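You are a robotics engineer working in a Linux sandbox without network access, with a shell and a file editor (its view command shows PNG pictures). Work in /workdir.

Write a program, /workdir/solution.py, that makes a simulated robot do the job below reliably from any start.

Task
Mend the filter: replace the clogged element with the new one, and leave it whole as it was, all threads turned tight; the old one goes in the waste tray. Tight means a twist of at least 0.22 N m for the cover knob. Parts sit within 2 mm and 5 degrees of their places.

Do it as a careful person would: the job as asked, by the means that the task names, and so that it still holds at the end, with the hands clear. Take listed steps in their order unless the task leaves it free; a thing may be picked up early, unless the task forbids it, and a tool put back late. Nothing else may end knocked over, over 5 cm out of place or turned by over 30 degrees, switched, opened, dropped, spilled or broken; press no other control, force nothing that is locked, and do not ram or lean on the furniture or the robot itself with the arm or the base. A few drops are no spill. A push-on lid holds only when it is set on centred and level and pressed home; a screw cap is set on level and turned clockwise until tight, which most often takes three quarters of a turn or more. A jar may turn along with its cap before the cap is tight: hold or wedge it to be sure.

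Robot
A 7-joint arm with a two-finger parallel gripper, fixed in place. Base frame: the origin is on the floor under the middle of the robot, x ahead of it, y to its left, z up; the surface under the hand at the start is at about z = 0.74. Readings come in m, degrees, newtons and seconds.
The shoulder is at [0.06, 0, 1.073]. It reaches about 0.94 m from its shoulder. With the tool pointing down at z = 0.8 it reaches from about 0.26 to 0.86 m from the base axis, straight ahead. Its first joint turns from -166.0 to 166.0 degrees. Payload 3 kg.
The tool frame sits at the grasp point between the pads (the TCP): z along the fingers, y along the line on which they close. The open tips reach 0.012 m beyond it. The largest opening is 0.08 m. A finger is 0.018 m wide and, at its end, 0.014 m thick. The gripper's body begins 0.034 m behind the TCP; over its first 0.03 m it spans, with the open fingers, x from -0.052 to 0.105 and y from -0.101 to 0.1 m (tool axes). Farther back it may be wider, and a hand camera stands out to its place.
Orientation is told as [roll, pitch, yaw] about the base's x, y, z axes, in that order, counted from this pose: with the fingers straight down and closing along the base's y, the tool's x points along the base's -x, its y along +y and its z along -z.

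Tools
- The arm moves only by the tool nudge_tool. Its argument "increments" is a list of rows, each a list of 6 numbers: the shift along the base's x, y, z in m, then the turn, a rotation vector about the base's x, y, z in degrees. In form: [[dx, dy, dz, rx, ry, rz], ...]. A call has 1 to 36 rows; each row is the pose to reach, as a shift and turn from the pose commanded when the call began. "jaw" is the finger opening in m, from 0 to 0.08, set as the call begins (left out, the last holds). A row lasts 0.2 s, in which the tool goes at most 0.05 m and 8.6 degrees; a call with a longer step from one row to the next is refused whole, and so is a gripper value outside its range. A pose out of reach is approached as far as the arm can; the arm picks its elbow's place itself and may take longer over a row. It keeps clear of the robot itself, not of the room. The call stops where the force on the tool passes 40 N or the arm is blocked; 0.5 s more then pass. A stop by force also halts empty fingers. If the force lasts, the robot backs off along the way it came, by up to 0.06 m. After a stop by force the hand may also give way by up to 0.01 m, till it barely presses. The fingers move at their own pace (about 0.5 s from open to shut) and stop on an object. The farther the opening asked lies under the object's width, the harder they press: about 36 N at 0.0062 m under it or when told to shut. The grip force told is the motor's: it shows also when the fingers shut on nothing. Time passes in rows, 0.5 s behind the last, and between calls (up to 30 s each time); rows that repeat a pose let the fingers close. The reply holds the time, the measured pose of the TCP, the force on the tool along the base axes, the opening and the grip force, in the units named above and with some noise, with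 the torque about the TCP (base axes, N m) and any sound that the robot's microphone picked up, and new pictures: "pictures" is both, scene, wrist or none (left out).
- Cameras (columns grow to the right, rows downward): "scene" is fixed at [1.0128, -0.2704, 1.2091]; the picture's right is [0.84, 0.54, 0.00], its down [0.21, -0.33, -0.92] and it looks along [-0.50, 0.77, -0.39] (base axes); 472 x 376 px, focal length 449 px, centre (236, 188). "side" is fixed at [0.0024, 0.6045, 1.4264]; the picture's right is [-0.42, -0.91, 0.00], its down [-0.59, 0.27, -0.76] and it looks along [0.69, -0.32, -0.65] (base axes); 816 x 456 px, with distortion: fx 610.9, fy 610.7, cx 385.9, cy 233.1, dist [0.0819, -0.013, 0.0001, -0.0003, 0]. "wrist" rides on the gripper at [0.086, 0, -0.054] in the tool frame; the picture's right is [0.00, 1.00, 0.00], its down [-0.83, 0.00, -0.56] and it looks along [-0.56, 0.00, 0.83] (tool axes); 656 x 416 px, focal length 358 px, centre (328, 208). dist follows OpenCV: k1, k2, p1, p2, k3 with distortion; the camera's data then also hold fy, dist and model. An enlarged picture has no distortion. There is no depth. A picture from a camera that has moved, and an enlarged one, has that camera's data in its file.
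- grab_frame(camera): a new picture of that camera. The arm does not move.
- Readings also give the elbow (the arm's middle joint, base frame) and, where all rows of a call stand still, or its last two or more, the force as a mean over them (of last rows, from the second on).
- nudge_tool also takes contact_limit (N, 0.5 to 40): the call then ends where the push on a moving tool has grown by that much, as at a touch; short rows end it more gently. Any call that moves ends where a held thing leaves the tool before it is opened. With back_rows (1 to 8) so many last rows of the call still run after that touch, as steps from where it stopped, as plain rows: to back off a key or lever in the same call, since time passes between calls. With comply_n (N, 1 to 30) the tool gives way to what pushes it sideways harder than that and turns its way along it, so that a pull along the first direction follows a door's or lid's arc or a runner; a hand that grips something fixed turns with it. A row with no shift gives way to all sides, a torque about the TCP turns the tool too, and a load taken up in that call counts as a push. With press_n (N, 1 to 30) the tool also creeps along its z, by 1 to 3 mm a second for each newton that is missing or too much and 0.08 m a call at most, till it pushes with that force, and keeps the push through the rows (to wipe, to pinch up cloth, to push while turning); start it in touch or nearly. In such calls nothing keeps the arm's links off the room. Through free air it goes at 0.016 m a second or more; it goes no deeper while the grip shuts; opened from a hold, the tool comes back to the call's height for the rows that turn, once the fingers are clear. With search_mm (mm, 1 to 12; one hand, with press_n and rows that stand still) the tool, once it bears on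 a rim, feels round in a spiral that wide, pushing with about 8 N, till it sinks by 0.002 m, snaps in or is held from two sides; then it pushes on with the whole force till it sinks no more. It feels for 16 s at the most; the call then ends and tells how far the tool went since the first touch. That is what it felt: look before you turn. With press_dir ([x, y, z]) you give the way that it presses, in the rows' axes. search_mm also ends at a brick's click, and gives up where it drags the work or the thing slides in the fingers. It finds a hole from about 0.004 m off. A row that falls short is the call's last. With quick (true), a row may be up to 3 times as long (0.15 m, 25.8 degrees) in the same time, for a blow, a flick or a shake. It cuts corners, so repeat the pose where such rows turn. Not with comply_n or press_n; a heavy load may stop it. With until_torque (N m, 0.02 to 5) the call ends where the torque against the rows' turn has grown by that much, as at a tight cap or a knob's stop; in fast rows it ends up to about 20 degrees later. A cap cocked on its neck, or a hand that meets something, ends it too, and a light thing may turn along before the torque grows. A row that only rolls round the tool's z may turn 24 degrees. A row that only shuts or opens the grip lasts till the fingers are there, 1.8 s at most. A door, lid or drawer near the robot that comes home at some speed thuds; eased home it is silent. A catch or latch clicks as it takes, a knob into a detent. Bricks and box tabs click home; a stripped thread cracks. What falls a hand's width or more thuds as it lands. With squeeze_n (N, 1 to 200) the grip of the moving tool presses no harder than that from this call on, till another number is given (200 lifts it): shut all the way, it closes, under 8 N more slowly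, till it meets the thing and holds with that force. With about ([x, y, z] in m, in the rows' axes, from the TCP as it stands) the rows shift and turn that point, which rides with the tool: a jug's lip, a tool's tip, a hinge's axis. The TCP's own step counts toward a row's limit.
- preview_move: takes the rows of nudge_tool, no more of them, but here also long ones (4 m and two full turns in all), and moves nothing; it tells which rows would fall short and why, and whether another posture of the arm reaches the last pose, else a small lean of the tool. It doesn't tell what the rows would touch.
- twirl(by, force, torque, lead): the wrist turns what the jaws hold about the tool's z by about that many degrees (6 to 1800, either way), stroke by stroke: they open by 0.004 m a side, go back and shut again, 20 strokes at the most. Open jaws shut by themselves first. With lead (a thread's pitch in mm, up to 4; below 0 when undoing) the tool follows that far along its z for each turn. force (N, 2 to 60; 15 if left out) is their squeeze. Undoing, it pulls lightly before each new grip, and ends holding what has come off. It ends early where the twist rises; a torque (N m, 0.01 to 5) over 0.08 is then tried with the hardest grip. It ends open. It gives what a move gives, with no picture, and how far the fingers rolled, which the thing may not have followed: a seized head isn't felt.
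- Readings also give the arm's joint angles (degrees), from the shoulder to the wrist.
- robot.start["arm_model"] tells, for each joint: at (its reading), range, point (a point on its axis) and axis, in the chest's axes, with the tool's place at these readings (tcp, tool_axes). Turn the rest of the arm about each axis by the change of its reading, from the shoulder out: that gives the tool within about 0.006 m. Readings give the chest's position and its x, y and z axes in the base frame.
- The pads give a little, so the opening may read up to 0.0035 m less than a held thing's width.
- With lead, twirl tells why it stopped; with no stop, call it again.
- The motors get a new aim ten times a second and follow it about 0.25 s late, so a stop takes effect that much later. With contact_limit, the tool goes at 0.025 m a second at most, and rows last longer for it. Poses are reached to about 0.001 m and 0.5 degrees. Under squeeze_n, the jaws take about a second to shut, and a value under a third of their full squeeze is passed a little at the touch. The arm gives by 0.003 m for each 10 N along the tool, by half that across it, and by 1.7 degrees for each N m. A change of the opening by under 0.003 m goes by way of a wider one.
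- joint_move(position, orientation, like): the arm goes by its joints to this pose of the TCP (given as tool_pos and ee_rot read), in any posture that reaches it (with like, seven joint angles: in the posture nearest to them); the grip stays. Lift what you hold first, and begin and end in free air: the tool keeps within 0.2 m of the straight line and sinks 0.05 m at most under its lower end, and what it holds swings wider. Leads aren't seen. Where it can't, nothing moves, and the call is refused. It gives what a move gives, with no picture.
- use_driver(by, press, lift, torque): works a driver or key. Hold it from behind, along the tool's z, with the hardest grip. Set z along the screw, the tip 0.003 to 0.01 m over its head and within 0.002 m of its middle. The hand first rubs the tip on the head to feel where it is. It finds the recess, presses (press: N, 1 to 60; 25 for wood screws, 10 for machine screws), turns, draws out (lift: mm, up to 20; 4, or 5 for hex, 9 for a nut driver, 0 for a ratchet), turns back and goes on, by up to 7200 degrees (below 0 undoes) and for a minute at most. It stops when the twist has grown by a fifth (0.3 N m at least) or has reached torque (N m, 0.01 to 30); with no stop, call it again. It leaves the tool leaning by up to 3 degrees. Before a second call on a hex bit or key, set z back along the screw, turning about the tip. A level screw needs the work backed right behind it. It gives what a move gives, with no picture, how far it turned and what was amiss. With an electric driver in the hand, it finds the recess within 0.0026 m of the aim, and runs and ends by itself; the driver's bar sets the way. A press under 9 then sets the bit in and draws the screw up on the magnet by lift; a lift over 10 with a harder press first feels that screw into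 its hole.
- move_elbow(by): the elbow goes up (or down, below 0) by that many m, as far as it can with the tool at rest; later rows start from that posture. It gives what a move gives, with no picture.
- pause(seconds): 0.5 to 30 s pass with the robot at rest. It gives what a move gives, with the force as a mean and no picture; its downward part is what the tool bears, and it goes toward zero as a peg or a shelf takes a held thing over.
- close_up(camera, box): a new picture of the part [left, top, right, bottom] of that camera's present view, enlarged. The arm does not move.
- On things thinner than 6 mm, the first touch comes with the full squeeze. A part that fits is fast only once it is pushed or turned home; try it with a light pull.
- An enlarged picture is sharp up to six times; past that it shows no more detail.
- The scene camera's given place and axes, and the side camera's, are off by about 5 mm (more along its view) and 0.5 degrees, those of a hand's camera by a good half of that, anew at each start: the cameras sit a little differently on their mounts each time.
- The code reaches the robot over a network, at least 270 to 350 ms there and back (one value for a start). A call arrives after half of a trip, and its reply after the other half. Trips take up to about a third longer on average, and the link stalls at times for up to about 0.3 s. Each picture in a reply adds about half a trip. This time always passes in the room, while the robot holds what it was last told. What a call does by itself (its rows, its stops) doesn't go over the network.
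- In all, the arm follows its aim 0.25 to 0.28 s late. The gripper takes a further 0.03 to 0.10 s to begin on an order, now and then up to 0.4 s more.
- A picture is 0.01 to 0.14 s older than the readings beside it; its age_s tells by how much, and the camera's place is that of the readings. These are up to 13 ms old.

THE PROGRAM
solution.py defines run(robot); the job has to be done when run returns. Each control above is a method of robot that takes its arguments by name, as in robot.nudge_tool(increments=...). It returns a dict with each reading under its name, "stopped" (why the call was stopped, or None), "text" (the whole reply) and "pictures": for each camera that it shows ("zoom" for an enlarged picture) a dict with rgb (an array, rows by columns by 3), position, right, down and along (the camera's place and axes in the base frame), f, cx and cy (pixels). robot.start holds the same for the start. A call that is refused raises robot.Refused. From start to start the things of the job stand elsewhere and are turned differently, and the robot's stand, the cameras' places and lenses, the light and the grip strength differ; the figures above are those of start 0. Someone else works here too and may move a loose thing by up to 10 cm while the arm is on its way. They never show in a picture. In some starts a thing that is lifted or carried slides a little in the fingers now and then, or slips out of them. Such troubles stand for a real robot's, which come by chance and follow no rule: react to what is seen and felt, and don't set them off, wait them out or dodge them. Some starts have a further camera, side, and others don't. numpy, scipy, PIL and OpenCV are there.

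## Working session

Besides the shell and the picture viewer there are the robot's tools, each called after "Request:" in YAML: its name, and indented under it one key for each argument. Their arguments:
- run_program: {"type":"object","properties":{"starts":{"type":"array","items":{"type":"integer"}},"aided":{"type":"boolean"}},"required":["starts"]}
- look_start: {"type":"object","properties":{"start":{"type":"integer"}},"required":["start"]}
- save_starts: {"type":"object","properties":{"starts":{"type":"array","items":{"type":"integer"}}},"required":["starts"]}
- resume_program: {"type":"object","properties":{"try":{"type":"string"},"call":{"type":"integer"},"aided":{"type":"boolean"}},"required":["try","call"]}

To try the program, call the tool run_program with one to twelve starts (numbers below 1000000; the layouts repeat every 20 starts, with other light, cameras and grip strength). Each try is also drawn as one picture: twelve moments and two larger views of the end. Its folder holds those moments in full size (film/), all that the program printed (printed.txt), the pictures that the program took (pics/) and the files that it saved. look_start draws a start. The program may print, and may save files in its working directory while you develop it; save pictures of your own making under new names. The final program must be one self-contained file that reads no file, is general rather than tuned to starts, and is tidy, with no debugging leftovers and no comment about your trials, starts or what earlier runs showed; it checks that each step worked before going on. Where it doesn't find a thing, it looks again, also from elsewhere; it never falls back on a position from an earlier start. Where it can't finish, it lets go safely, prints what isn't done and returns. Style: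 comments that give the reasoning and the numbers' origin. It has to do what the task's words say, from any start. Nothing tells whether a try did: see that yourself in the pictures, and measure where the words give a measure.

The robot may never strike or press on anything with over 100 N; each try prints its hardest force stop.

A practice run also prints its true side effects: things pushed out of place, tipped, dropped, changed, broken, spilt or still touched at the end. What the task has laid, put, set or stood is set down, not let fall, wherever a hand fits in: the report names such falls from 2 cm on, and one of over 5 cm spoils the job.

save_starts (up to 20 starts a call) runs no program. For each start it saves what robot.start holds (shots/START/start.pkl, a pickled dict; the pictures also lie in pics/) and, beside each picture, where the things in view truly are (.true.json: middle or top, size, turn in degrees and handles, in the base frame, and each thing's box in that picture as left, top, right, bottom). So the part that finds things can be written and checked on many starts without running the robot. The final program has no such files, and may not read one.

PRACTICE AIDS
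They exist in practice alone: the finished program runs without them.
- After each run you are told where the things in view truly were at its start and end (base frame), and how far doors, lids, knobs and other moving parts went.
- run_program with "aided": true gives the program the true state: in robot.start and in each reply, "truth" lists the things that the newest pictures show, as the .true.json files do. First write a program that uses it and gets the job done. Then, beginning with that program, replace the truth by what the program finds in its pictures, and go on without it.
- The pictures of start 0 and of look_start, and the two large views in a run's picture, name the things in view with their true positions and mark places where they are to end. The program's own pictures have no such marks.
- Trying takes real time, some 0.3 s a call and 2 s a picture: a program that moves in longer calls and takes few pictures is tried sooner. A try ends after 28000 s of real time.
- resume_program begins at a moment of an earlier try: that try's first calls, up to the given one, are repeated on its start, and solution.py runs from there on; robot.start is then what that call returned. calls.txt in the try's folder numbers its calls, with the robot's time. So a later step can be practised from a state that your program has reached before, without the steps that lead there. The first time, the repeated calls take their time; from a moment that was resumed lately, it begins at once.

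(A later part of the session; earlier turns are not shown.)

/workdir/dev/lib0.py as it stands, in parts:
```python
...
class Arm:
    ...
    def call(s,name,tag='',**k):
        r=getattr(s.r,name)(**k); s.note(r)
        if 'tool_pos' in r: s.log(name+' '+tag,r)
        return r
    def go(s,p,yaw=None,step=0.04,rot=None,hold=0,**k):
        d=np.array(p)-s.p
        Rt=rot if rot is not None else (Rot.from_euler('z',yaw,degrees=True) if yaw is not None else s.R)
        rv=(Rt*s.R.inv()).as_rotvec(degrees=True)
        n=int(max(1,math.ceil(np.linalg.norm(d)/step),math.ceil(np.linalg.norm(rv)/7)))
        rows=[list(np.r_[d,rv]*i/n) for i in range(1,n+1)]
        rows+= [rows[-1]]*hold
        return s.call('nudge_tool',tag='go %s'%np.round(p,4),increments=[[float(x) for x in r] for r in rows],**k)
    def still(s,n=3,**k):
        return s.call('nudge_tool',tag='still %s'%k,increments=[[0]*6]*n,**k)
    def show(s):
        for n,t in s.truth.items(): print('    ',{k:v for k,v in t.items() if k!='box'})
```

```bash
cd /workdir; grep -E "^(nudge|twirl)|cover knob|joint angles" runs/003_start0/printed.txt; ls runs/003_start0/pics; cat > dev/mont.py <<'E'
import sys,cv2,numpy as np
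out=sys.argv[1]; nc=int(sys.argv[2]); sc=float(sys.argv[3]); fs=sys.argv[4:]
ims=[]
for f in fs:
    i=cv2.imread(f); i=cv2.resize(i,None,fx=sc,fy=sc,interpolation=cv2.INTER_AREA) if sc!=1 else i
    cv2.putText(i,'/'.join(f.replace('/pics','').split('/')[-2:])[:-4],(3,12),0,0.4,(0,255,255),1); ims.append(i)
H=max(i.shape[0] for i in ims);W=max(i.shape[1] for i in ims)
o=np.zeros((H*((len(ims)+nc-1)//nc),W*nc,3),np.uint8)
for k,i in enumerate(ims): o[H*(k//nc):H*(k//nc)+i.shape[0],W*(k%nc):W*(k%nc)+i.shape[1]]=i
cv2.imwrite(out,o)
E
python3 dev/mont.py /tmp/a.png 3 0.8 $(ls runs/003_start0/pics/*wrist.png | tail -n +3 | head -6)
```

```text
nudge_tool go [0.559 0.417 0.97 ] 2.1 [0.5595, 0.4165, 0.9685] [0.0, 0.1, 45.0] F [0.9, 0.0, 0.9] T [-0.02, -0.03, -0.02] w 0.0799 0.1 | None ["joints allow a turn about the tool's z of: [130.0, -230.0]"]
nudge_tool go [0.559 0.417 0.97 ] 3.4 [0.5588, 0.4171, 0.9704] [0.0, 0.1, 44.9] F [-0.1, -0.6, -0.7] T [0.01, 0.01, 0.02] w 0.0799 0.0 | None ["joints allow a turn about the tool's z of: [130.0, -230.0]"]
nudge_tool go [0.559 0.417 0.9  ] 4.8 [0.5622, 0.4177, 0.902] [-0.1, -0.1, 45.0] F [0.6, -0.1, -1.2] T [-0.02, 0.01, -0.02] w 0.0799 0.0 | None ["joints allow a turn about the tool's z of: [150.0, -230.0]"]
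nudge_tool go [0.559 0.417 0.87 ] 6.5 [0.5579, 0.4175, 0.8709] [-0.1, -0.1, 45.0] F [-0.7, 0.6, -0.5] T [-0.01, 0.01, -0.01] w 0.0597 0.0 | None ["joints allow a turn about the tool's z of: [150.0, -230.0]"]
nudge_tool go [0.559 0.417 0.84 ] 8.3 [0.557, 0.4169, 0.8396] [-0.1, 0.0, 45.0] F [0.2, 0.2, -0.8] T [-0.02, -0.01, -0.03] w 0.0597 0.0 | None ["joints allow a turn about the tool's z of: [150.0, -230.0]"]
nudge_tool still {'jaw': 0, 'squeeze_n': 20, 'pictures': 'both'} 11.5 [0.557, 0.4156, 0.8397] [0.0, -0.1, 44.9] F [1.0, -2.4, 0.7] T [-0.13, -0.13, -0.03] w 0.0357 18.2 | None ['mean force: [0.69, -1.73, 0.0]', "joints allow a turn about the tool's z of: [150.0, -230.0]"]
     {'name': 'cover knob', 'centre': [0.559, 0.417, 0.833], 'size': [0.036, 0.036, 0.03], 'yaw': -45.0, 'tilt': 0, 'foot_top_z': [0.818, 0.848]}
twirl  36.5 [0.5587, 0.4172, 0.8406] [0.3, -0.4, -134.9] F [-0.1, 0.3, 0.9] T [0.01, 0.0, -0.01] w 0.0547 0.1 | None ['mean force: [-0.09, -0.05, -0.03]', 'fingers rolled: -360.0', 'strokes: 3']
joint angles: [8.0, 42.0, 35.6, 102.3, -32.8, 46.8, -165.2]
nudge_tool still {'pictures': 'both'} 37.8 [0.5587, 0.4172, 0.8406] [0.3, -0.4, -134.9] F [0.4, 0.4, -0.1] T [0.03, -0.02, -0.01] w 0.0547 0.2 | None ['mean force: [-0.27, -0.04, -0.09]', "joints allow a turn about the tool's z of: [330.0, -50.0]"]
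     {'name': 'cover knob', 'centre': [0.559, 0.417, 0.834], 'size': [0.036, 0.036, 0.03], 'yaw': -45.0, 'tilt': 0, 'foot_top_z': [0.819, 0.849]}
twirl  71.0 [0.5587, 0.4175, 0.8421] [0.7, 0.2, -134.8] F [0.3, 0.0, -0.7] T [0.01, 0.01, -0.01] w 0.0547 0.0 | None ['mean force: [0.14, -0.26, -0.03]', 'fingers rolled: -360.0', 'strokes: 3']
joint angles: [5.3, 43.0, 38.7, 102.5, -36.5, 47.3, -163.0]
nudge_tool still {'pictures': 'both'} 72.2 [0.5587, 0.4175, 0.8421] [0.7, 0.2, -134.8] F [-0.3, 0.2, 0.5] T [0.04, 0.01, -0.03] w 0.0547 0.2 | None ['mean force: [0.21, -0.17, 0.08]', "joints allow a turn about the tool's z of: [330.0, -50.0]"]
     {'name': 'cover knob', 'centre': [0.559, 0.417, 0.835], 'size': [0.036, 0.036, 0.03], 'yaw': -45.0, 'tilt': 0, 'foot_top_z': [0.82, 0.85]}
twirl  105.5 [0.5588, 0.4173, 0.8432] [-0.3, 0.9, -134.7] F [-0.9, 0.6, 0.4] T [-0.02, -0.03, 0.02] w 0.0547 0.2 | None ['mean force: [0.27, -0.02, 0.09]', 'fingers rolled: -360.0', 'strokes: 3']
joint angles: [2.9, 43.9, 41.1, 102.9, -37.8, 47.0, -162.7]
nudge_tool still {'pictures': 'both'} 106.7 [0.5588, 0.4173, 0.8432] [-0.3, 0.9, -134.7] F [-1.1, -0.3, 0.7] T [-0.03, 0.0, 0.01] w 0.0547 0.1 | None ['mean force: [-0.02, -0.01, -0.03]', "joints allow a turn about the tool's z of: [330.0, -50.0]"]
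     {'name': 'cover knob', 'centre': [0.559, 0.417, 0.837], 'size': [0.036, 0.036, 0.03], 'yaw': -45.0, 'tilt': 0, 'foot_top_z': [0.822, 0.852]}
000_scene.json
000_scene.png
000_side.json
000_side.png
000_wrist.json
000_wrist.png
001_wrist.json
001_wrist.png
002_wrist.json
002_wrist.png
003_wrist.json
003_wrist.png
004_wrist.json
004_wrist.png
006_wrist.json
006_wrist.png
007_scene.json
007_scene.png
007_wrist.json
007_wrist.png
010_scene.json
010_scene.png
010_wrist.json
010_wrist.png
013_scene.json
013_scene.png
013_wrist.json
013_wrist.png
016_scene.json
016_scene.png
016_wrist.json
016_wrist.png
```

View /tmp/a.png

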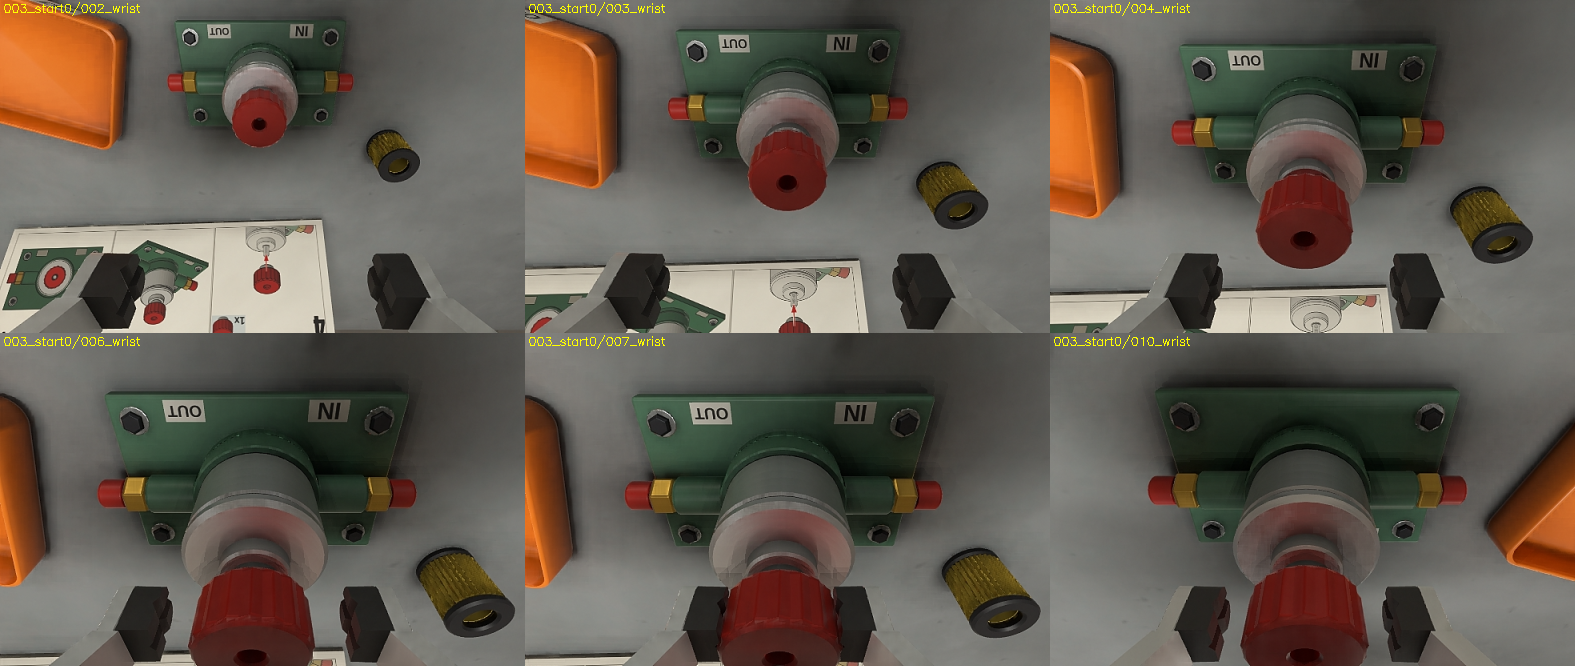

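```bash
cd /workdir; cat dev/lib0.py - > solution.py <<'E'
def run(robot):
    a=Arm(robot)
    for i in range(4):
        r=a.call('twirl',by=-1800,force=30,lead=-1.25)
        a.still(2,pictures='wrist'); print(a.truth['cover knob'])
        if r['gripper_force']>3: break
    a.go(a.p+[0,0,0.01],step=0.002,pictures='both'); print(a.truth['cover knob'])
    a.go(a.p+[0,0,0.03],step=0.01,pictures='both'); print(a.truth['cover knob'])
E
```

```text
(no output)
```

Request:
resume_program:
  try: "runs/003_start0"
  call: 12
  aided: true

```text
start 0: the program ran to its end; ended at 208 s after 6 calls; force stops 0; side effects: filter knob is still touched; picture: runs/004_start0/film.png
truly, at the start (base frame, m): new element middle [0.515, 0.569, 0.763], turned -135.0 degrees; filter cover middle [0.559, 0.417, 0.794], turned -45.0 degrees; cover knob middle [0.559, 0.417, 0.833], turned -45.0 degrees; waste tray inside top [0.696, 0.263, 0.744], turned -63.0 degrees
truly, at the end (base frame, m): new element middle [0.515, 0.569, 0.763], turned -135.0 degrees; filter cover middle [0.559, 0.417, 0.794], turned -45.0 degrees; cover knob middle [0.559, 0.418, 0.885], turned -13.0 degrees; waste tray inside top [0.696, 0.263, 0.744], turned -63.0 degrees; waste tray middle [0.696, 0.263, 0.755], turned -63.0 degrees; filter leaflet middle [0.854, 0.537, 0.873], turned -43.0 degrees
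twirl  168.8 [0.5588, 0.4172, 0.8481] [-0.2, 0.9, -103.6] F [0.2, 0.4, -0.1] T [0.02, 0.02, 0.0] w 0.0546 0.1 | None ['mean force: [0.01, 0.17, 0.06]', 'fingers rolled: -750.0', 'strokes: 5']
nudge_tool still {'pictures': 'wrist'} 170.1 [0.5588, 0.4172, 0.8481] [-0.2, 0.9, -103.6] F [-0.5, 0.4, -0.2] T [-0.06, -0.01, 0.01] w 0.0546 0.1 | None ['mean force: [0.08, 0.18, -0.08]', "joints allow a turn about the tool's z of: [360.0, -20.0]"]
{'name': 'cover knob', 'centre': [0.559, 0.417, 0.839], 'size': [0.036, 0.036, 0.03], 'yaw': -13.0, 'tilt': 0, 'foot_top_z': [0.824, 0.854]}
twirl  201.8 [0.5588, 0.4179, 0.8548] [-0.4, 0.8, -103.5] F [0.4, -0.7, 0.2] T [-0.02, -0.01, 0.01] w 0.0353 27.7 | it has come off its thread and is still held ['fingers rolled: -360.0', 'strokes: 3', 'stopped: it has come off its thread and is still held']
nudge_tool still {'pictures': 'wrist'} 203.1 [0.5588, 0.4179, 0.8547] [-0.4, 0.8, -103.5] F [0.0, -0.1, -0.7] T [0.01, -0.02, 0.01] w 0.0354 22.1 | None ['mean force: [0.18, -0.03, -0.47]', "joints allow a turn about the tool's z of: [360.0, -20.0]"]
{'name': 'cover knob', 'centre': [0.559, 0.417, 0.846], 'size': [0.036, 0.036, 0.03], 'yaw': -13.0, 'tilt': 1, 'foot_top_z': [0.831, 0.861]}
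nudge_tool go [0.5588 0.4179 0.8647] 205.3 [0.5577, 0.4175, 0.865] [-0.3, 0.9, -103.5] F [0.7, 0.2, -0.6] T [0.01, 0.03, 0.02] w 0.0354 22.0 | None ["joints allow a turn about the tool's z of: [360.0, -20.0]"]
{'name': 'cover knob', 'centre': [0.558, 0.417, 0.856], 'size': [0.036, 0.036, 0.03], 'yaw': -13.0, 'tilt': 1, 'foot_top_z': [0.841, 0.871]}
nudge_tool go [0.5577 0.4175 0.895 ] 207.3 [0.5587, 0.4181, 0.8935] [-0.4, 0.8, -103.5] F [0.1, -0.3, -1.1] T [0.03, -0.01, -0.03] w 0.0354 21.8 | None ["joints allow a turn about the tool's z of: [360.0, -20.0]"]
{'name': 'cover knob', 'centre': [0.559, 0.418, 0.885], 'size': [0.036, 0.036, 0.03], 'yaw': -13.0, 'tilt': 0, 'foot_top_z': [0.869, 0.9]}
```

```bash
cd /workdir; cat runs/004_start0/calls.txt; ls runs/004_start0/pics | tail -12;  python3 dev/mont.py /tmp/a.png 2 1 $(ls runs/004_start0/pics/*wrist.png | tail -n 3) $(ls runs/004_start0/pics/*scene.png | tail -n 1)
```

```text
1 2.1 s nudge_tool
2 3.4 s nudge_tool
3 4.8 s nudge_tool
4 6.5 s nudge_tool
5 8.0 s nudge_tool
6 11.2 s nudge_tool
7 36.0 s twirl
8 37.0 s nudge_tool
9 70.0 s twirl
10 71.1 s nudge_tool
11 104.3 s twirl
12 105.4 s nudge_tool
13 168.8 s twirl
14 170.1 s nudge_tool
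15 201.8 s twirl
16 203.1 s nudge_tool
17 205.3 s nudge_tool
18 207.3 s nudge_tool
020_wrist.json
020_wrist.png
023_wrist.json
023_wrist.png
024_scene.json
024_scene.png
024_wrist.json
024_wrist.png
025_scene.json
025_scene.png
025_wrist.json
025_wrist.png
```

View /tmp/a.png

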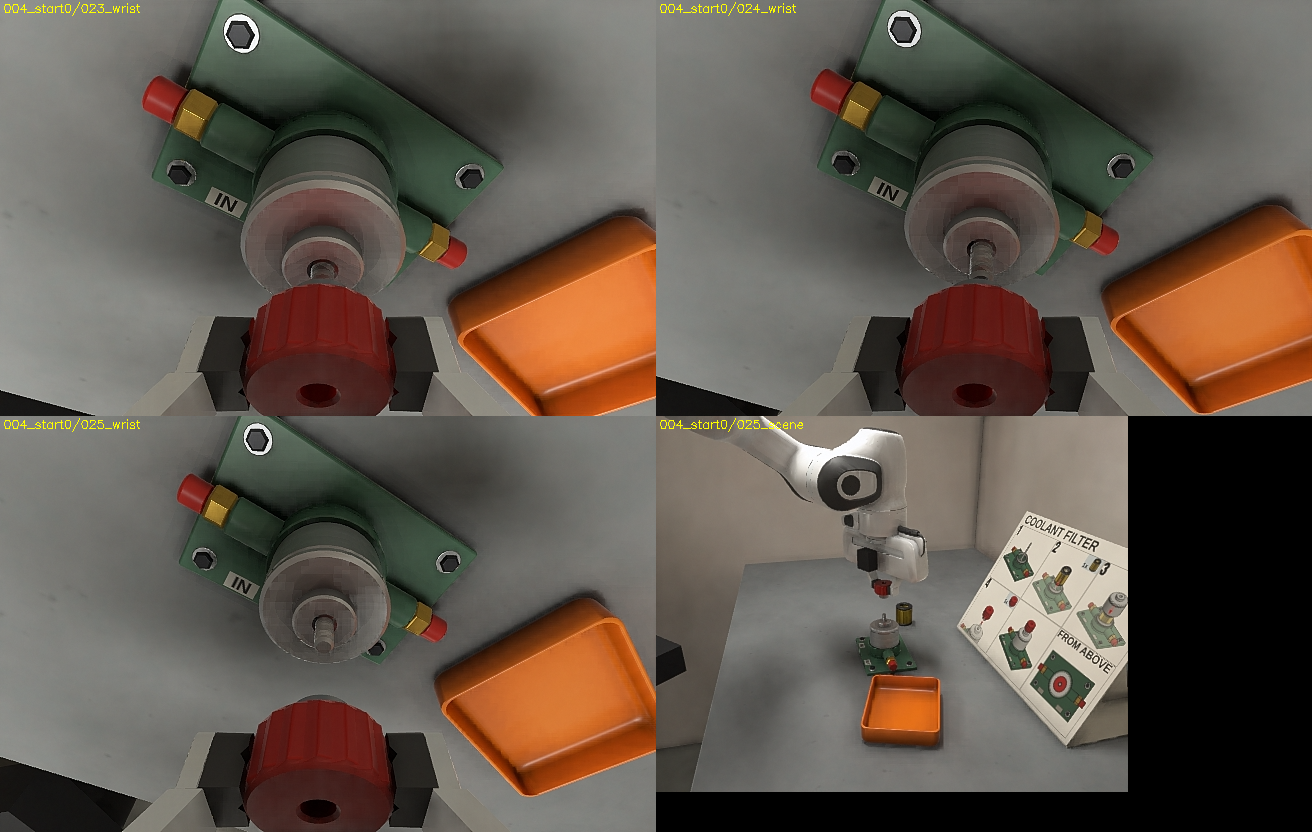

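```bash
cd /workdir; cat dev/lib0.py - > solution.py <<'E'
def run(robot):
    a=Arm(robot)
    c=np.array([0.559,0.417]); yaw=45
    n=np.array([np.cos(np.radians(yaw)),np.sin(np.radians(yaw))]); t=np.array([-n[1],n[0]])
    a.go([*c,0.92],yaw)
    for i in range(3): a.still(2)
    def rel(d,n=1,hold=0):
        rows=[[d[0]*i/n,d[1]*i/n,d[2]*i/n,0,0,0] for i in range(1,n+1)]
        p0=a.p
        a.call('nudge_tool',tag=str(d),increments=rows+[rows[-1]]*hold)
        print('      moved',np.round((a.p-p0)*1000,1))
    for d in [(0.0005,0,0)]*3+[(-0.0005,0,0)]*3+[(0,0.0005,0)]*3+[(0,-.0005,0)]*3: rel(d)
    rel((0,0,0.05),2); rel((0,0,0)); rel((0,0,0),3)
    rel((0,0,-0.05),2); rel((0,0,0)); rel((0,0,0),3)
    rel((0,0,0.05),10); rel((0,0,0))
    rel((0,0,-0.05),10); rel((0,0,0))
    k=c-0.13*n+0.05*t
    a.go([*k,0.92],yaw,pictures='wrist')
    a.go([*k,0.785],yaw)
    a.go([*k,0.755],yaw,contact_limit=3,step=0.003,pictures='both'); print(a.truth['cover knob'])
    a.still(3)
    a.still(4,jaw=0.06,pictures='both'); print(a.truth['cover knob'])
    a.go([*k,0.90],yaw,pictures='both'); print(a.truth['cover knob'])
    a.go([*c,0.90],yaw,pictures='wrist',jaw=0.08,hold=2)
    a.go([*c,0.90],yaw,pictures='wrist',hold=2)
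    a.go([*c,0.84],yaw,pictures='wrist',hold=2)
    a.go([*c,0.802],yaw,pictures='wrist',step=0.01,hold=2)
    a.still(6,jaw=0,squeeze_n=25,pictures='wrist'); print(a.truth['filter cover'])
    for i in range(4):
        a.go(a.p+[0,0,0.02],step=0.004,pictures='both',contact_limit=15); print(a.truth['filter cover'])
    a.show()
E
```

```text
(no output)
```

Request:
resume_program:
  try: "runs/004_start0"
  call: 18
  aided: true

```text
start 0: the program crashed; ended at 243 s after 29 calls; force stops 0; side effects: filter knob is still touched; picture: runs/005_start0/film.png
truly, at the start (base frame, m): new element middle [0.515, 0.569, 0.763], turned -135.0 degrees; filter cover middle [0.559, 0.417, 0.794], turned -45.0 degrees; cover knob middle [0.559, 0.417, 0.833], turned -45.0 degrees; waste tray inside top [0.696, 0.263, 0.744], turned -63.0 degrees
truly, at the end (base frame, m): new element middle [0.515, 0.569, 0.763], turned -135.0 degrees; filter cover middle [0.559, 0.417, 0.794], turned -45.0 degrees; cover knob middle [0.56, 0.415, 0.916], turned 17.0 degrees; waste tray inside top [0.696, 0.263, 0.744], turned -63.0 degrees; waste tray middle [0.696, 0.263, 0.755], turned -63.0 degrees; filter leaflet middle [0.854, 0.537, 0.873], turned -43.0 degrees
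2.5  2.7 52.1]
nudge_tool (0, 0, 0) 236.9 [0.56, 0.4174, 0.975] [-0.2, 0.5, -73.3] F [-0.9, 0.0, -0.4] T [0.01, -0.01, 0.02] w 0.0353 22.1 | None ['mean force: [-0.13, -0.16, -0.63]', "joints allow a turn about the tool's z of: [330.0, 0.0]"]
      moved [-0.2  0.1 -0.2]
nudge_tool (0, 0, -0.05) 239.7 [0.5597, 0.4154, 0.9261] [-0.2, 0.5, -73.2] F [0.3, -0.7, -0.7] T [-0.01, -0.02, -0.05] w 0.0353 22.4 | None ["joints allow a turn about the tool's z of: [330.0, 0.0]"]
      moved [ -0.3  -2.  -48.9]
nudge_tool (0, 0, 0) 240.8 [0.5597, 0.4152, 0.9261] [-0.2, 0.5, -73.3] F [0.3, 0.4, 0.2] T [0.01, -0.01, -0.01] w 0.0353 21.6 | None ['mean force: [0.3, 0.13, -0.36]', "joints allow a turn about the tool's z of: [330.0, 0.0]"]
      moved [ 0.  -0.2  0. ]
nudge_tool go [0.4317 0.3604 0.92  ] 241.8 [0.5595, 0.4156, 0.9259] [-0.2, 0.5, -73.2] F [0.1, 0.4, -0.2] T [0.0, 0.01, 0.02] w 0.0353 21.9 | None ['out of reach, approached as far as the arm can: row 1 (row 1: joint 7 at its end (1 is at the shoulder); short by 0.008 m and 7.0 degrees)', "joints allow a turn about the tool's z of: [330.0, 0.0]"]
nudge_tool go [0.4317 0.3604 0.785 ] 243.0 [0.5597, 0.4154, 0.9261] [-0.2, 0.5, -73.3] F [0.1, -0.5, -1.0] T [0.01, -0.02, 0.01] w 0.0353 21.8 | None ['out of reach, approached as far as the arm can: row 1 (row 1: joint 7 at its end (1 is at the shoulder); short by 0.011 m and 7.0 degrees)', "joints allow a turn about the tool's z of: [330.0, 0.0]"]
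Traceback (most recent call last):
  File "solution.py", line 53, in run
    a.go([*k,0.755],yaw,contact_limit=3,step=0.003,pictures='both'); print(a.truth['cover knob'])
    ~~~~^^^^^^^^^^^^^^^^^^^^^^^^^^^^^^^^^^^^^^^^^^^^^^^^^^^^^^^^^^^
  File "solution.py", line 29, in go
    return s.call('nudge_tool',tag='go %s'%np.round(p,4),increments=[[float(x) for x in r] for r in rows],**k)
           ~~~~~~^^^^^^^^^^^^^^^^^^^^^^^^^^^^^^^^^^^^^^^^^^^^^^^^^^^^^^^^^^^^^^^^^^^^^^^^^^^^^^^^^^^^^^^^^^^^^
  File "solution.py", line 19, in call
    r=getattr(s.r,name)(**k); s.note(r)
Refused: the rows must be a list of 1 to 36 entries
```

```bash
cd /workdir; d=$(ls -d runs/* | tail -1); sed 's/, "joints allow.*//; s/\["joints allow.*//' $d/printed.txt | cut -c1-220;  python3 dev/mont.py /tmp/a.png 3 0.8 $(ls $d/pics/*wrist.png | tail -n 12 | sed -n '1p;3p;4p;6p;7p;8p;10p;11p;12p')
```

```text
nudge_tool go [0.559 0.417 0.92 ] 209.3 [0.559, 0.4166, 0.901] [-0.3, 0.8, -73.3] F [-0.8, -0.5, -0.3] T [-0.01, 0.01, 0.0] w 0.0353 22.0 | None ['out of reach, approached as far as the arm can: row 5 (row 5: joint 7 at 
nudge_tool still {} 210.6 [0.5589, 0.4166, 0.9003] [-0.4, 0.7, -72.7] F [0.2, -0.5, 0.0] T [-0.01, -0.06, -0.01] w 0.0353 22.2 | None ['mean force: [-0.08, 0.08, -0.24]'
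nudge_tool still {} 211.8 [0.5589, 0.4166, 0.9003] [-0.4, 0.7, -72.7] F [-0.2, 0.0, -0.6] T [-0.04, -0.02, 0.04] w 0.0353 21.9 | None ['mean force: [0.21, 0.19, -0.47]'
nudge_tool still {} 213.1 [0.5589, 0.4166, 0.9003] [-0.4, 0.7, -72.7] F [0.4, -0.7, 0.2] T [-0.01, -0.04, 0.01] w 0.0353 22.0 | None ['mean force: [-0.18, -0.06, -0.31]'
nudge_tool (0.0005, 0, 0) 214.1 [0.5592, 0.4169, 0.9003] [-0.4, 0.7, -72.7] F [-0.1, 0.5, -0.6] T [-0.01, 0.03, -0.02] w 0.0353 22.1 | None 
      moved [0.3 0.3 0. ]
nudge_tool (0.0005, 0, 0) 215.2 [0.5595, 0.4172, 0.9005] [-0.4, 0.7, -72.7] F [-0.9, -0.7, -0.5] T [-0.03, -0.01, 0.01] w 0.0353 21.8 | None 
      moved [0.3 0.3 0.2]
nudge_tool (0.0005, 0, 0) 216.2 [0.5604, 0.4175, 0.9002] [-0.4, 0.7, -72.7] F [-0.2, 0.3, 0.3] T [0.02, 0.0, -0.02] w 0.0353 21.6 | None 
      moved [ 0.9  0.3 -0.3]
nudge_tool (-0.0005, 0, 0) 217.2 [0.5595, 0.4168, 0.9003] [-0.3, 0.7, -72.7] F [0.8, -0.4, -1.2] T [-0.01, 0.02, -0.01] w 0.0353 21.8 | None 
      moved [-0.9 -0.7  0.1]
nudge_tool (-0.0005, 0, 0) 218.3 [0.5594, 0.4168, 0.9001] [-0.4, 0.7, -72.7] F [-0.1, -0.2, -1.1] T [0.02, 0.02, -0.02] w 0.0353 21.8 | None 
      moved [-0.1  0.  -0.2]
nudge_tool (-0.0005, 0, 0) 219.3 [0.5581, 0.4171, 0.9] [-0.4, 0.7, -72.7] F [-0.5, -0.2, -0.4] T [0.02, -0.01, -0.01] w 0.0353 22.3 | None 
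      moved [-1.3  0.3 -0.1]
nudge_tool (0, 0.0005, 0) 220.3 [0.558, 0.4174, 0.8997] [-0.4, 0.7, -72.7] F [-0.8, 0.4, 0.1] T [0.0, -0.03, -0.01] w 0.0353 21.8 | None 
      moved [-0.1  0.3 -0.3]
nudge_tool (0, 0.0005, 0) 221.4 [0.5583, 0.4187, 0.8994] [-0.4, 0.7, -72.7] F [-0.3, 0.6, -0.5] T [-0.01, -0.01, 0.05] w 0.0353 22.2 | None 
      moved [ 0.3  1.3 -0.3]
nudge_tool (0, 0.0005, 0) 222.4 [0.5583, 0.4186, 0.8994] [-0.4, 0.7, -72.7] F [0.3, 0.0, -1.1] T [0.02, -0.04, -0.01] w 0.0353 22.1 | None 
      moved [ 0.  -0.1  0. ]
nudge_tool (0, -0.0005, 0) 223.4 [0.5583, 0.4186, 0.8994] [-0.4, 0.7, -72.7] F [0.2, -0.3, -0.1] T [0.04, -0.04, 0.0] w 0.0353 21.8 | None 
      moved [0. 0. 0.]
nudge_tool (0, -0.0005, 0) 224.5 [0.5586, 0.4186, 0.9003] [-0.3, 0.7, -72.7] F [0.3, -0.8, 0.6] T [0.03, 0.0, 0.0] w 0.0353 22.0 | None 
      moved [0.3 0.  0.9]
nudge_tool (0, -0.0005, 0) 225.5 [0.5591, 0.4174, 0.8988] [-0.4, 0.7, -72.7] F [0.5, 0.3, 0.7] T [0.01, 0.01, -0.02] w 0.0353 21.5 | None 
      moved [ 0.5 -1.2 -1.5]
nudge_tool (0, 0, 0.05) 226.7 [0.5597, 0.4168, 0.9481] [-0.3, 0.5, -72.8] F [0.1, -0.1, -1.9] T [-0.01, 0.01, -0.02] w 0.0353 21.7 | None 
      moved [ 0.6 -0.6 49.3]
nudge_tool (0, 0, 0) 227.8 [0.5597, 0.4169, 0.948] [-0.2, 0.5, -72.8] F [-0.3, -0.4, -1.5] T [0.02, 0.04, 0.01] w 0.0353 21.7 | None ['mean force: [-0.26, -0.1, -0.52]'
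      moved [ 0.   0.1 -0.1]
nudge_tool (0, 0, 0) 229.2 [0.5597, 0.4169, 0.948] [-0.2, 0.5, -72.8] F [0.2, -0.3, 0.2] T [0.01, -0.02, -0.03] w 0.0353 22.1 | None ['mean force: [0.11, 0.12, -0.36]'
      moved [0. 0. 0.]
nudge_tool (0, 0, -0.05) 230.5 [0.5628, 0.4145, 0.923] [-0.2, 0.6, -73.3] F [0.0, 0.1, -0.3] T [0.01, 0.02, -0.02] w 0.0353 21.4 | None ['out of reach, approached as far as the arm can: row 2 (row 2: joint 7 at its end (
      moved [  3.1  -2.4 -25. ]
nudge_tool (0, 0, 0) 231.5 [0.5627, 0.4146, 0.9231] [-0.2, 0.5, -73.3] F [0.1, 0.0, -0.1] T [0.01, -0.05, -0.04] w 0.0353 22.0 | None ['mean force: [-0.08, -0.18, -0.02]'
      moved [-0.1  0.1  0.1]
nudge_tool (0, 0, 0) 233.0 [0.5627, 0.4146, 0.9231] [-0.2, 0.5, -73.3] F [0.2, -0.4, -0.4] T [0.03, -0.03, -0.02] w 0.0353 21.8 | None ['mean force: [-0.01, 0.24, -0.32]'
      moved [0. 0. 0.]
nudge_tool (0, 0, 0.05) 235.8 [0.5602, 0.4173, 0.9752] [-0.2, 0.5, -73.3] F [-1.1, 0.0, -0.8] T [-0.02, 0.0, 0.01] w 0.0353 22.0 | None 
      moved [-2.5  2.7 52.1]
nudge_tool (0, 0, 0) 236.9 [0.56, 0.4174, 0.975] [-0.2, 0.5, -73.3] F [-0.9, 0.0, -0.4] T [0.01, -0.01, 0.02] w 0.0353 22.1 | None ['mean force: [-0.13, -0.16, -0.63]'
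      moved [-0.2  0.1 -0.2]
nudge_tool (0, 0, -0.05) 239.7 [0.5597, 0.4154, 0.9261] [-0.2, 0.5, -73.2] F [0.3, -0.7, -0.7] T [-0.01, -0.02, -0.05] w 0.0353 22.4 | None 
      moved [ -0.3  -2.  -48.9]
nudge_tool (0, 0, 0) 240.8 [0.5597, 0.4152, 0.9261] [-0.2, 0.5, -73.3] F [0.3, 0.4, 0.2] T [0.01, -0.01, -0.01] w 0.0353 21.6 | None ['mean force: [0.3, 0.13, -0.36]'
      moved [ 0.  -0.2  0. ]
nudge_tool go [0.4317 0.3604 0.92  ] 241.8 [0.5595, 0.4156, 0.9259] [-0.2, 0.5, -73.2] F [0.1, 0.4, -0.2] T [0.0, 0.01, 0.02] w 0.0353 21.9 | None ['out of reach, approached as far as the arm can: row 1 (row 1: joint 7 a
nudge_tool go [0.4317 0.3604 0.785 ] 243.0 [0.5597, 0.4154, 0.9261] [-0.2, 0.5, -73.3] F [0.1, -0.5, -1.0] T [0.01, -0.02, 0.01] w 0.0353 21.8 | None ['out of reach, approached as far as the arm can: row 1 (row 1: joint 
Traceback (most recent call last):
  File "solution.py", line 53, in run
    a.go([*k,0.755],yaw,contact_limit=3,step=0.003,pictures='both'); print(a.truth['cover knob'])
    ~~~~^^^^^^^^^^^^^^^^^^^^^^^^^^^^^^^^^^^^^^^^^^^^^^^^^^^^^^^^^^^
  File "solution.py", line 29, in go
    return s.call('nudge_tool',tag='go %s'%np.round(p,4),increments=[[float(x) for x in r] for r in rows],**k)
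           ~~~~~~^^^^^^^^^^^^^^^^^^^^^^^^^^^^^^^^^^^^^^^^^^^^^^^^^^^^^^^^^^^^^^^^^^^^^^^^^^^^^^^^^^^^^^^^^^^^^
  File "solution.py", line 19, in call
    r=getattr(s.r,name)(**k); s.note(r)
Refused: the rows must be a list of 1 to 36 entries
```

View /tmp/a.png

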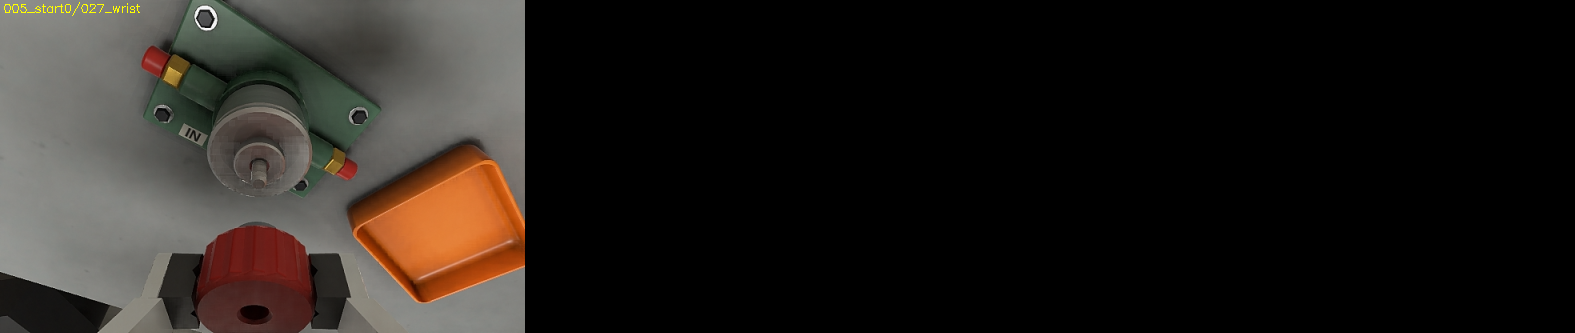

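```bash
cd /workdir; cat > dev/lib0.py <<'E'
import numpy as np, cv2, math
from scipy.spatial.transform import Rotation as Rot
class Arm:
    def __init__(s, robot):
        s.r=robot; s.last=robot.start; s.truth={}
        s.note(robot.start)
    def note(s,r):
        if 'tool_pos' in r: s.last=r
        for t in r.get('truth',[]): s.truth[t['name']]=t
        return r
    @property
    def p(s): return np.array(s.last['tool_pos'])
    @property
    def R(s): return Rot.from_euler('xyz',s.last['ee_rot'],degrees=True)
    def log(s,tag,r):
        extra=[l for l in r['text'].split('\n') if not l.startswith(('clock','tool_pos','ee_rot','wrist_force','ft_torque','width','gripper_force','joint angles','elbow','chest','joints allow','stopped'))]
        print(tag,r['clock'],r['tool_pos'],r['ee_rot'],'F',r['wrist_force'],'w',r['width'],r['gripper_force'],'|',r['stopped'] or '',extra or '')
    def call(s,name,tag='',**k):
        r=getattr(s.r,name)(**k); s.note(r)
        if 'tool_pos' in r: s.log(name[:5]+' '+tag,r)
        return r
    def go(s,p,yaw=None,step=0.04,hold=0,**k):
        p0=s.p; d=np.array(p)-p0
        y0=s.last['ee_rot'][2]
        dy=0 if yaw is None else (yaw-y0+180)%360-180
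        j7=s.last['joint angles'][6]
        dy=min([dy,dy-360,dy+360],key=lambda x:abs(j7-x+45)) if abs(dy)>30 else dy
        n=int(max(1,math.ceil(np.linalg.norm(d)/step),math.ceil(abs(dy)/7.5)))
        n=min(n,36-hold)
        lev=(Rot.from_euler('z',y0,degrees=True)*s.R.inv()).as_rotvec() if yaw is not None else np.zeros(3)
        rows=[]
        for i in range(1,n+1):
            rv=(Rot.from_euler('z',dy*i/n,degrees=True)*Rot.from_rotvec(lev*i/n)).as_rotvec(degrees=True)
            rows.append([float(x) for x in np.r_[d*i/n,rv]])
        rows+= [rows[-1]]*hold
        return s.call('nudge_tool',tag='go %s'%np.round(p,4),increments=rows,**k)
    def fine(s,p,yaw=None,tol=0.0005,n=4):
        for i in range(n):
            if np.linalg.norm((np.array(p)-s.p)[:2])<tol: break
            s.go(p,yaw)
    def still(s,n=3,**k):
        return s.call('nudge_tool',tag='still %s'%k,increments=[[0]*6]*n,**k)
    def show(s,*names):
        for n,t in s.truth.items():
            if not names or n in names: print('    ',{k:v for k,v in t.items() if k not in ('box',) and (k!='size' or not names)})
E
cat dev/lib0.py - > solution.py <<'E'
def run(robot):
    a=Arm(robot)
    c=np.array([0.559,0.417]); yaw=45
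    n=np.array([np.cos(np.radians(yaw)),np.sin(np.radians(yaw))]); t=np.array([-n[1],n[0]])
    a.go([*c,0.92],yaw)
    k=c-0.13*n+0.05*t
    a.go([*k,0.92],yaw,pictures='wrist')
    a.go([*k,0.785],yaw)
    a.go([*k,0.755],yaw,contact_limit=3,step=0.003,pictures='wrist'); a.show('cover knob')
    a.still(3)
    a.still(4,jaw=0.06,pictures='wrist'); a.show('cover knob')
    a.go([*k,0.90],yaw,pictures='wrist'); a.show('cover knob')
    a.go([*c,0.90],yaw,jaw=0.08)
    a.fine([*c,0.90],yaw)
    a.go([*c,0.85],yaw,pictures='wrist',step=0.01)
    a.fine([*c,0.85],yaw)
    a.go([*c,0.812],yaw,step=0.01,contact_limit=5)
    a.fine([*c,0.812],yaw)
    a.still(6,jaw=0,squeeze_n=25,pictures='wrist'); a.show('filter cover')
    for i in range(4):
        a.go([*c,a.p[2]+0.02],step=0.004,pictures='both',contact_limit=15); a.show('filter cover')
    a.show()
E
```

```text
(no output)
```

Request:
resume_program:
  try: "runs/004_start0"
  call: 18
  aided: true

```text
start 0: the program ran to its end; ended at 254 s after 24 calls; force stops 0; side effects: filter bell is still touched; picture: runs/006_start0/film.png
truly, at the start (base frame, m): new element middle [0.515, 0.569, 0.763], turned -135.0 degrees; filter cover middle [0.559, 0.417, 0.794], turned -45.0 degrees; cover knob middle [0.559, 0.417, 0.833], turned -45.0 degrees; waste tray inside top [0.696, 0.263, 0.744], turned -63.0 degrees
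truly, at the end (base frame, m): new element middle [0.515, 0.569, 0.763], turned -135.0 degrees; filter cover middle [0.559, 0.416, 0.875], turned -46.0 degrees; cover knob middle [0.434, 0.361, 0.755], turned 136.0 degrees; clogged element middle [0.559, 0.417, 0.777], turned -45.0 degrees; waste tray inside top [0.696, 0.263, 0.744], turned -63.0 degrees; waste tray middle [0.696, 0.263, 0.755], turned -63.0 degrees; filter leaflet middle [0.854, 0.537, 0.873], turned -43.0 degrees
6] [0.1, 0.1, 45.3] F [0.0, 0.8, 0.3] w 0.0793 0.1 |  
nudge go [0.559 0.417 0.812] 240.2 [0.5568, 0.4171, 0.813] [-0.2, 0.0, 45.2] F [0.1, 0.2, 0.0] w 0.0793 0.0 |  
nudge go [0.559 0.417 0.812] 241.2 [0.5593, 0.4172, 0.8107] [-0.2, 0.0, 44.7] F [1.2, 0.6, -0.8] w 0.0793 0.2 |  
nudge still {'jaw': 0, 'squeeze_n': 25, 'pictures': 'wrist'} 244.0 [0.5594, 0.4174, 0.8109] [-0.2, 0.0, 44.7] F [0.3, 0.4, 0.4] w 0.0591 23.8 |  ['mean force: [0.21, 0.2, 0.12]']
     {'name': 'filter cover', 'centre': [0.559, 0.417, 0.794], 'yaw': -46.0, 'tilt': 0, 'foot_top_z': [0.77, 0.818]}
nudge go [0.559  0.417  0.8309] 246.2 [0.5594, 0.417, 0.8295] [-0.2, 0.0, 44.7] F [-0.3, 2.9, -2.3] w 0.0591 24.0 |  
     {'name': 'filter cover', 'centre': [0.559, 0.416, 0.813], 'yaw': -45.0, 'tilt': 0, 'foot_top_z': [0.789, 0.837]}
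nudge go [0.559  0.417  0.8495] 248.6 [0.5597, 0.4164, 0.8512] [-0.2, 0.0, 44.7] F [0.4, -0.3, -0.8] w 0.0591 23.8 |  
     {'name': 'filter cover', 'centre': [0.559, 0.416, 0.834], 'yaw': -46.0, 'tilt': 0, 'foot_top_z': [0.81, 0.858]}
nudge go [0.559  0.417  0.8712] 251.0 [0.5593, 0.4169, 0.8713] [-0.2, 0.0, 44.7] F [0.6, -0.1, -1.4] w 0.0591 24.0 |  
     {'name': 'filter cover', 'centre': [0.559, 0.416, 0.854], 'yaw': -46.0, 'tilt': 0, 'foot_top_z': [0.83, 0.878]}
nudge go [0.559  0.417  0.8913] 253.3 [0.5593, 0.4163, 0.8917] [-0.2, 0.0, 44.7] F [0.0, 0.4, -1.1] w 0.0591 24.2 |  
     {'name': 'filter cover', 'centre': [0.559, 0.416, 0.875], 'yaw': -46.0, 'tilt': 0, 'foot_top_z': [0.851, 0.899]}
     {'name': 'new element', 'centre': [0.515, 0.569, 0.763], 'size': [0.04, 0.04, 0.046], 'yaw': -135.0, 'tilt': 0, 'foot_top_z': [0.74, 0.786]}
     {'name': 'filter cover', 'centre': [0.559, 0.416, 0.875], 'size': [0.06, 0.06, 0.048], 'yaw': -46.0, 'tilt': 0, 'foot_top_z': [0.851, 0.899]}
     {'name': 'cover knob', 'centre': [0.434, 0.361, 0.755], 'size': [0.036, 0.036, 0.03], 'yaw': 136.0, 'tilt': 0, 'foot_top_z': [0.74, 0.77]}
     {'name': 'waste tray inside', 'top': [0.696, 0.263, 0.744], 'size': [0.144, 0.114], 'yaw': -63.0}
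     {'name': 'waste tray', 'centre': [0.696, 0.263, 0.755], 'size': [0.15, 0.12, 0.03], 'yaw': -63.0, 'tilt': 0, 'foot_top_z': [0.74, 0.77]}
     {'name': 'filter leaflet', 'centre': [0.854, 0.537, 0.873], 'size': [0.42, 0.193, 0.265], 'yaw': -43.0, 'tilt': 0, 'foot_top_z': [0.74, 1.005]}
     {'name': 'clogged element', 'centre': [0.559, 0.417, 0.777], 'size': [0.04, 0.04, 0.046], 'yaw': -45.0, 'tilt': 0, 'foot_top_z': [0.754, 0.8]}
```

```bash
cd /workdir; d=$(ls -d runs/* | tail -1); cat $d/printed.txt | cut -c1-220 | head -40;  python3 dev/mont.py /tmp/a.png 3 0.8 $(ls $d/pics/*wrist.png | tail -n 9 )
```

```text
nudge go [0.559 0.417 0.92 ] 214.2 [0.5585, 0.4163, 0.9201] [0.2, -0.1, 45.1] F [-0.6, -0.6, -0.1] w 0.0353 22.0 |  
nudge go [0.4317 0.3604 0.92  ] 215.8 [0.4289, 0.3586, 0.9218] [-0.2, -0.1, 44.8] F [0.2, -0.5, -0.1] w 0.0353 21.9 |  
nudge go [0.4317 0.3604 0.785 ] 217.7 [0.4333, 0.3631, 0.7874] [-0.2, 0.2, 45.1] F [0.0, 0.6, -0.4] w 0.0353 22.2 |  
nudge go [0.4317 0.3604 0.755 ] 220.2 [0.4338, 0.3611, 0.7644] [0.1, -0.1, 45.2] F [-0.3, 0.1, 0.6] w 0.0353 22.2 | stopped in row 9: the force on the tool changed by as much as was asked; the commanded pose now lies on 
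     {'name': 'cover knob', 'centre': [0.434, 0.362, 0.755], 'yaw': 136.0, 'tilt': 1, 'foot_top_z': [0.74, 0.77]}
nudge still {} 221.8 [0.4341, 0.3607, 0.7644] [0.1, -0.1, 45.2] F [0.7, -0.6, -0.1] w 0.0353 22.1 |  ['mean force: [0.19, -0.03, -0.19]']
nudge still {'jaw': 0.06, 'pictures': 'wrist'} 223.7 [0.4341, 0.3607, 0.7644] [0.1, -0.1, 45.2] F [-0.4, -0.6, -0.3] w 0.0594 0.1 |  ['mean force: [0.0, 0.18, -0.01]']
     {'name': 'cover knob', 'centre': [0.434, 0.361, 0.755], 'yaw': 136.0, 'tilt': 0, 'foot_top_z': [0.74, 0.77]}
nudge go [0.4317 0.3604 0.9   ] 225.5 [0.4307, 0.3581, 0.8989] [0.2, 0.0, 44.6] F [-0.6, 0.3, -0.6] w 0.0594 0.1 |  
     {'name': 'cover knob', 'centre': [0.434, 0.361, 0.755], 'yaw': 136.0, 'tilt': 0, 'foot_top_z': [0.74, 0.77]}
nudge go [0.559 0.417 0.9  ] 227.3 [0.5614, 0.42, 0.902] [0.2, 0.3, 45.2] F [0.4, -0.2, -0.5] w 0.0793 0.0 |  
nudge go [0.559 0.417 0.9  ] 228.3 [0.5592, 0.4163, 0.8995] [-0.6, -0.3, 45.2] F [-0.1, -0.4, -0.5] w 0.0793 0.1 |  
nudge go [0.559 0.417 0.9  ] 229.4 [0.5576, 0.4171, 0.8991] [0.1, 0.1, 44.7] F [-0.3, 0.3, 0.9] w 0.0793 0.0 |  
nudge go [0.559 0.417 0.9  ] 230.4 [0.5588, 0.4177, 0.9004] [0.1, 0.1, 45.2] F [0.0, 0.0, 0.0] w 0.0793 0.1 |  
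nudge go [0.559 0.417 0.9  ] 231.4 [0.5596, 0.4162, 0.899] [0.1, 0.0, 44.7] F [0.5, -0.5, -0.8] w 0.0793 0.1 |  
nudge go [0.559 0.417 0.85 ] 233.3 [0.5586, 0.4155, 0.8518] [0.1, 0.1, 45.2] F [-0.1, -0.7, 0.2] w 0.0793 0.0 |  
nudge go [0.559 0.417 0.85 ] 234.5 [0.5586, 0.4179, 0.8493] [-0.1, -0.4, 45.2] F [0.3, -0.3, 0.6] w 0.0793 0.0 |  
nudge go [0.559 0.417 0.85 ] 235.7 [0.5588, 0.4177, 0.8504] [0.1, 0.1, 44.8] F [-0.1, 0.2, 0.1] w 0.0793 0.2 |  
nudge go [0.559 0.417 0.85 ] 236.8 [0.5595, 0.4173, 0.8482] [0.1, 0.1, 44.7] F [0.1, 0.0, 0.3] w 0.0793 0.1 |  
nudge go [0.559 0.417 0.85 ] 237.8 [0.5596, 0.4173, 0.8506] [0.1, 0.1, 45.3] F [0.0, 0.8, 0.3] w 0.0793 0.1 |  
nudge go [0.559 0.417 0.812] 240.2 [0.5568, 0.4171, 0.813] [-0.2, 0.0, 45.2] F [0.1, 0.2, 0.0] w 0.0793 0.0 |  
nudge go [0.559 0.417 0.812] 241.2 [0.5593, 0.4172, 0.8107] [-0.2, 0.0, 44.7] F [1.2, 0.6, -0.8] w 0.0793 0.2 |  
nudge still {'jaw': 0, 'squeeze_n': 25, 'pictures': 'wrist'} 244.0 [0.5594, 0.4174, 0.8109] [-0.2, 0.0, 44.7] F [0.3, 0.4, 0.4] w 0.0591 23.8 |  ['mean force: [0.21, 0.2, 0.12]']
     {'name': 'filter cover', 'centre': [0.559, 0.417, 0.794], 'yaw': -46.0, 'tilt': 0, 'foot_top_z': [0.77, 0.818]}
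nudge go [0.559  0.417  0.8309] 246.2 [0.5594, 0.417, 0.8295] [-0.2, 0.0, 44.7] F [-0.3, 2.9, -2.3] w 0.0591 24.0 |  
     {'name': 'filter cover', 'centre': [0.559, 0.416, 0.813], 'yaw': -45.0, 'tilt': 0, 'foot_top_z': [0.789, 0.837]}
nudge go [0.559  0.417  0.8495] 248.6 [0.5597, 0.4164, 0.8512] [-0.2, 0.0, 44.7] F [0.4, -0.3, -0.8] w 0.0591 23.8 |  
     {'name': 'filter cover', 'centre': [0.559, 0.416, 0.834], 'yaw': -46.0, 'tilt': 0, 'foot_top_z': [0.81, 0.858]}
nudge go [0.559  0.417  0.8712] 251.0 [0.5593, 0.4169, 0.8713] [-0.2, 0.0, 44.7] F [0.6, -0.1, -1.4] w 0.0591 24.0 |  
     {'name': 'filter cover', 'centre': [0.559, 0.416, 0.854], 'yaw': -46.0, 'tilt': 0, 'foot_top_z': [0.83, 0.878]}
nudge go [0.559  0.417  0.8913] 253.3 [0.5593, 0.4163, 0.8917] [-0.2, 0.0, 44.7] F [0.0, 0.4, -1.1] w 0.0591 24.2 |  
     {'name': 'filter cover', 'centre': [0.559, 0.416, 0.875], 'yaw': -46.0, 'tilt': 0, 'foot_top_z': [0.851, 0.899]}
     {'name': 'new element', 'centre': [0.515, 0.569, 0.763], 'size': [0.04, 0.04, 0.046], 'yaw': -135.0, 'tilt': 0, 'foot_top_z': [0.74, 0.786]}
     {'name': 'filter cover', 'centre': [0.559, 0.416, 0.875], 'size': [0.06, 0.06, 0.048], 'yaw': -46.0, 'tilt': 0, 'foot_top_z': [0.851, 0.899]}
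     {'name': 'cover knob', 'centre': [0.434, 0.361, 0.755], 'size': [0.036, 0.036, 0.03], 'yaw': 136.0, 'tilt': 0, 'foot_top_z': [0.74, 0.77]}
     {'name': 'waste tray inside', 'top': [0.696, 0.263, 0.744], 'size': [0.144, 0.114], 'yaw': -63.0}
     {'name': 'waste tray', 'centre': [0.696, 0.263, 0.755], 'size': [0.15, 0.12, 0.03], 'yaw': -63.0, 'tilt': 0, 'foot_top_z': [0.74, 0.77]}
     {'name': 'filter leaflet', 'centre': [0.854, 0.537, 0.873], 'size': [0.42, 0.193, 0.265], 'yaw': -43.0, 'tilt': 0, 'foot_top_z': [0.74, 1.005]}
     {'name': 'clogged element', 'centre': [0.559, 0.417, 0.777], 'size': [0.04, 0.04, 0.046], 'yaw': -45.0, 'tilt': 0, 'foot_top_z': [0.754, 0.8]}
```

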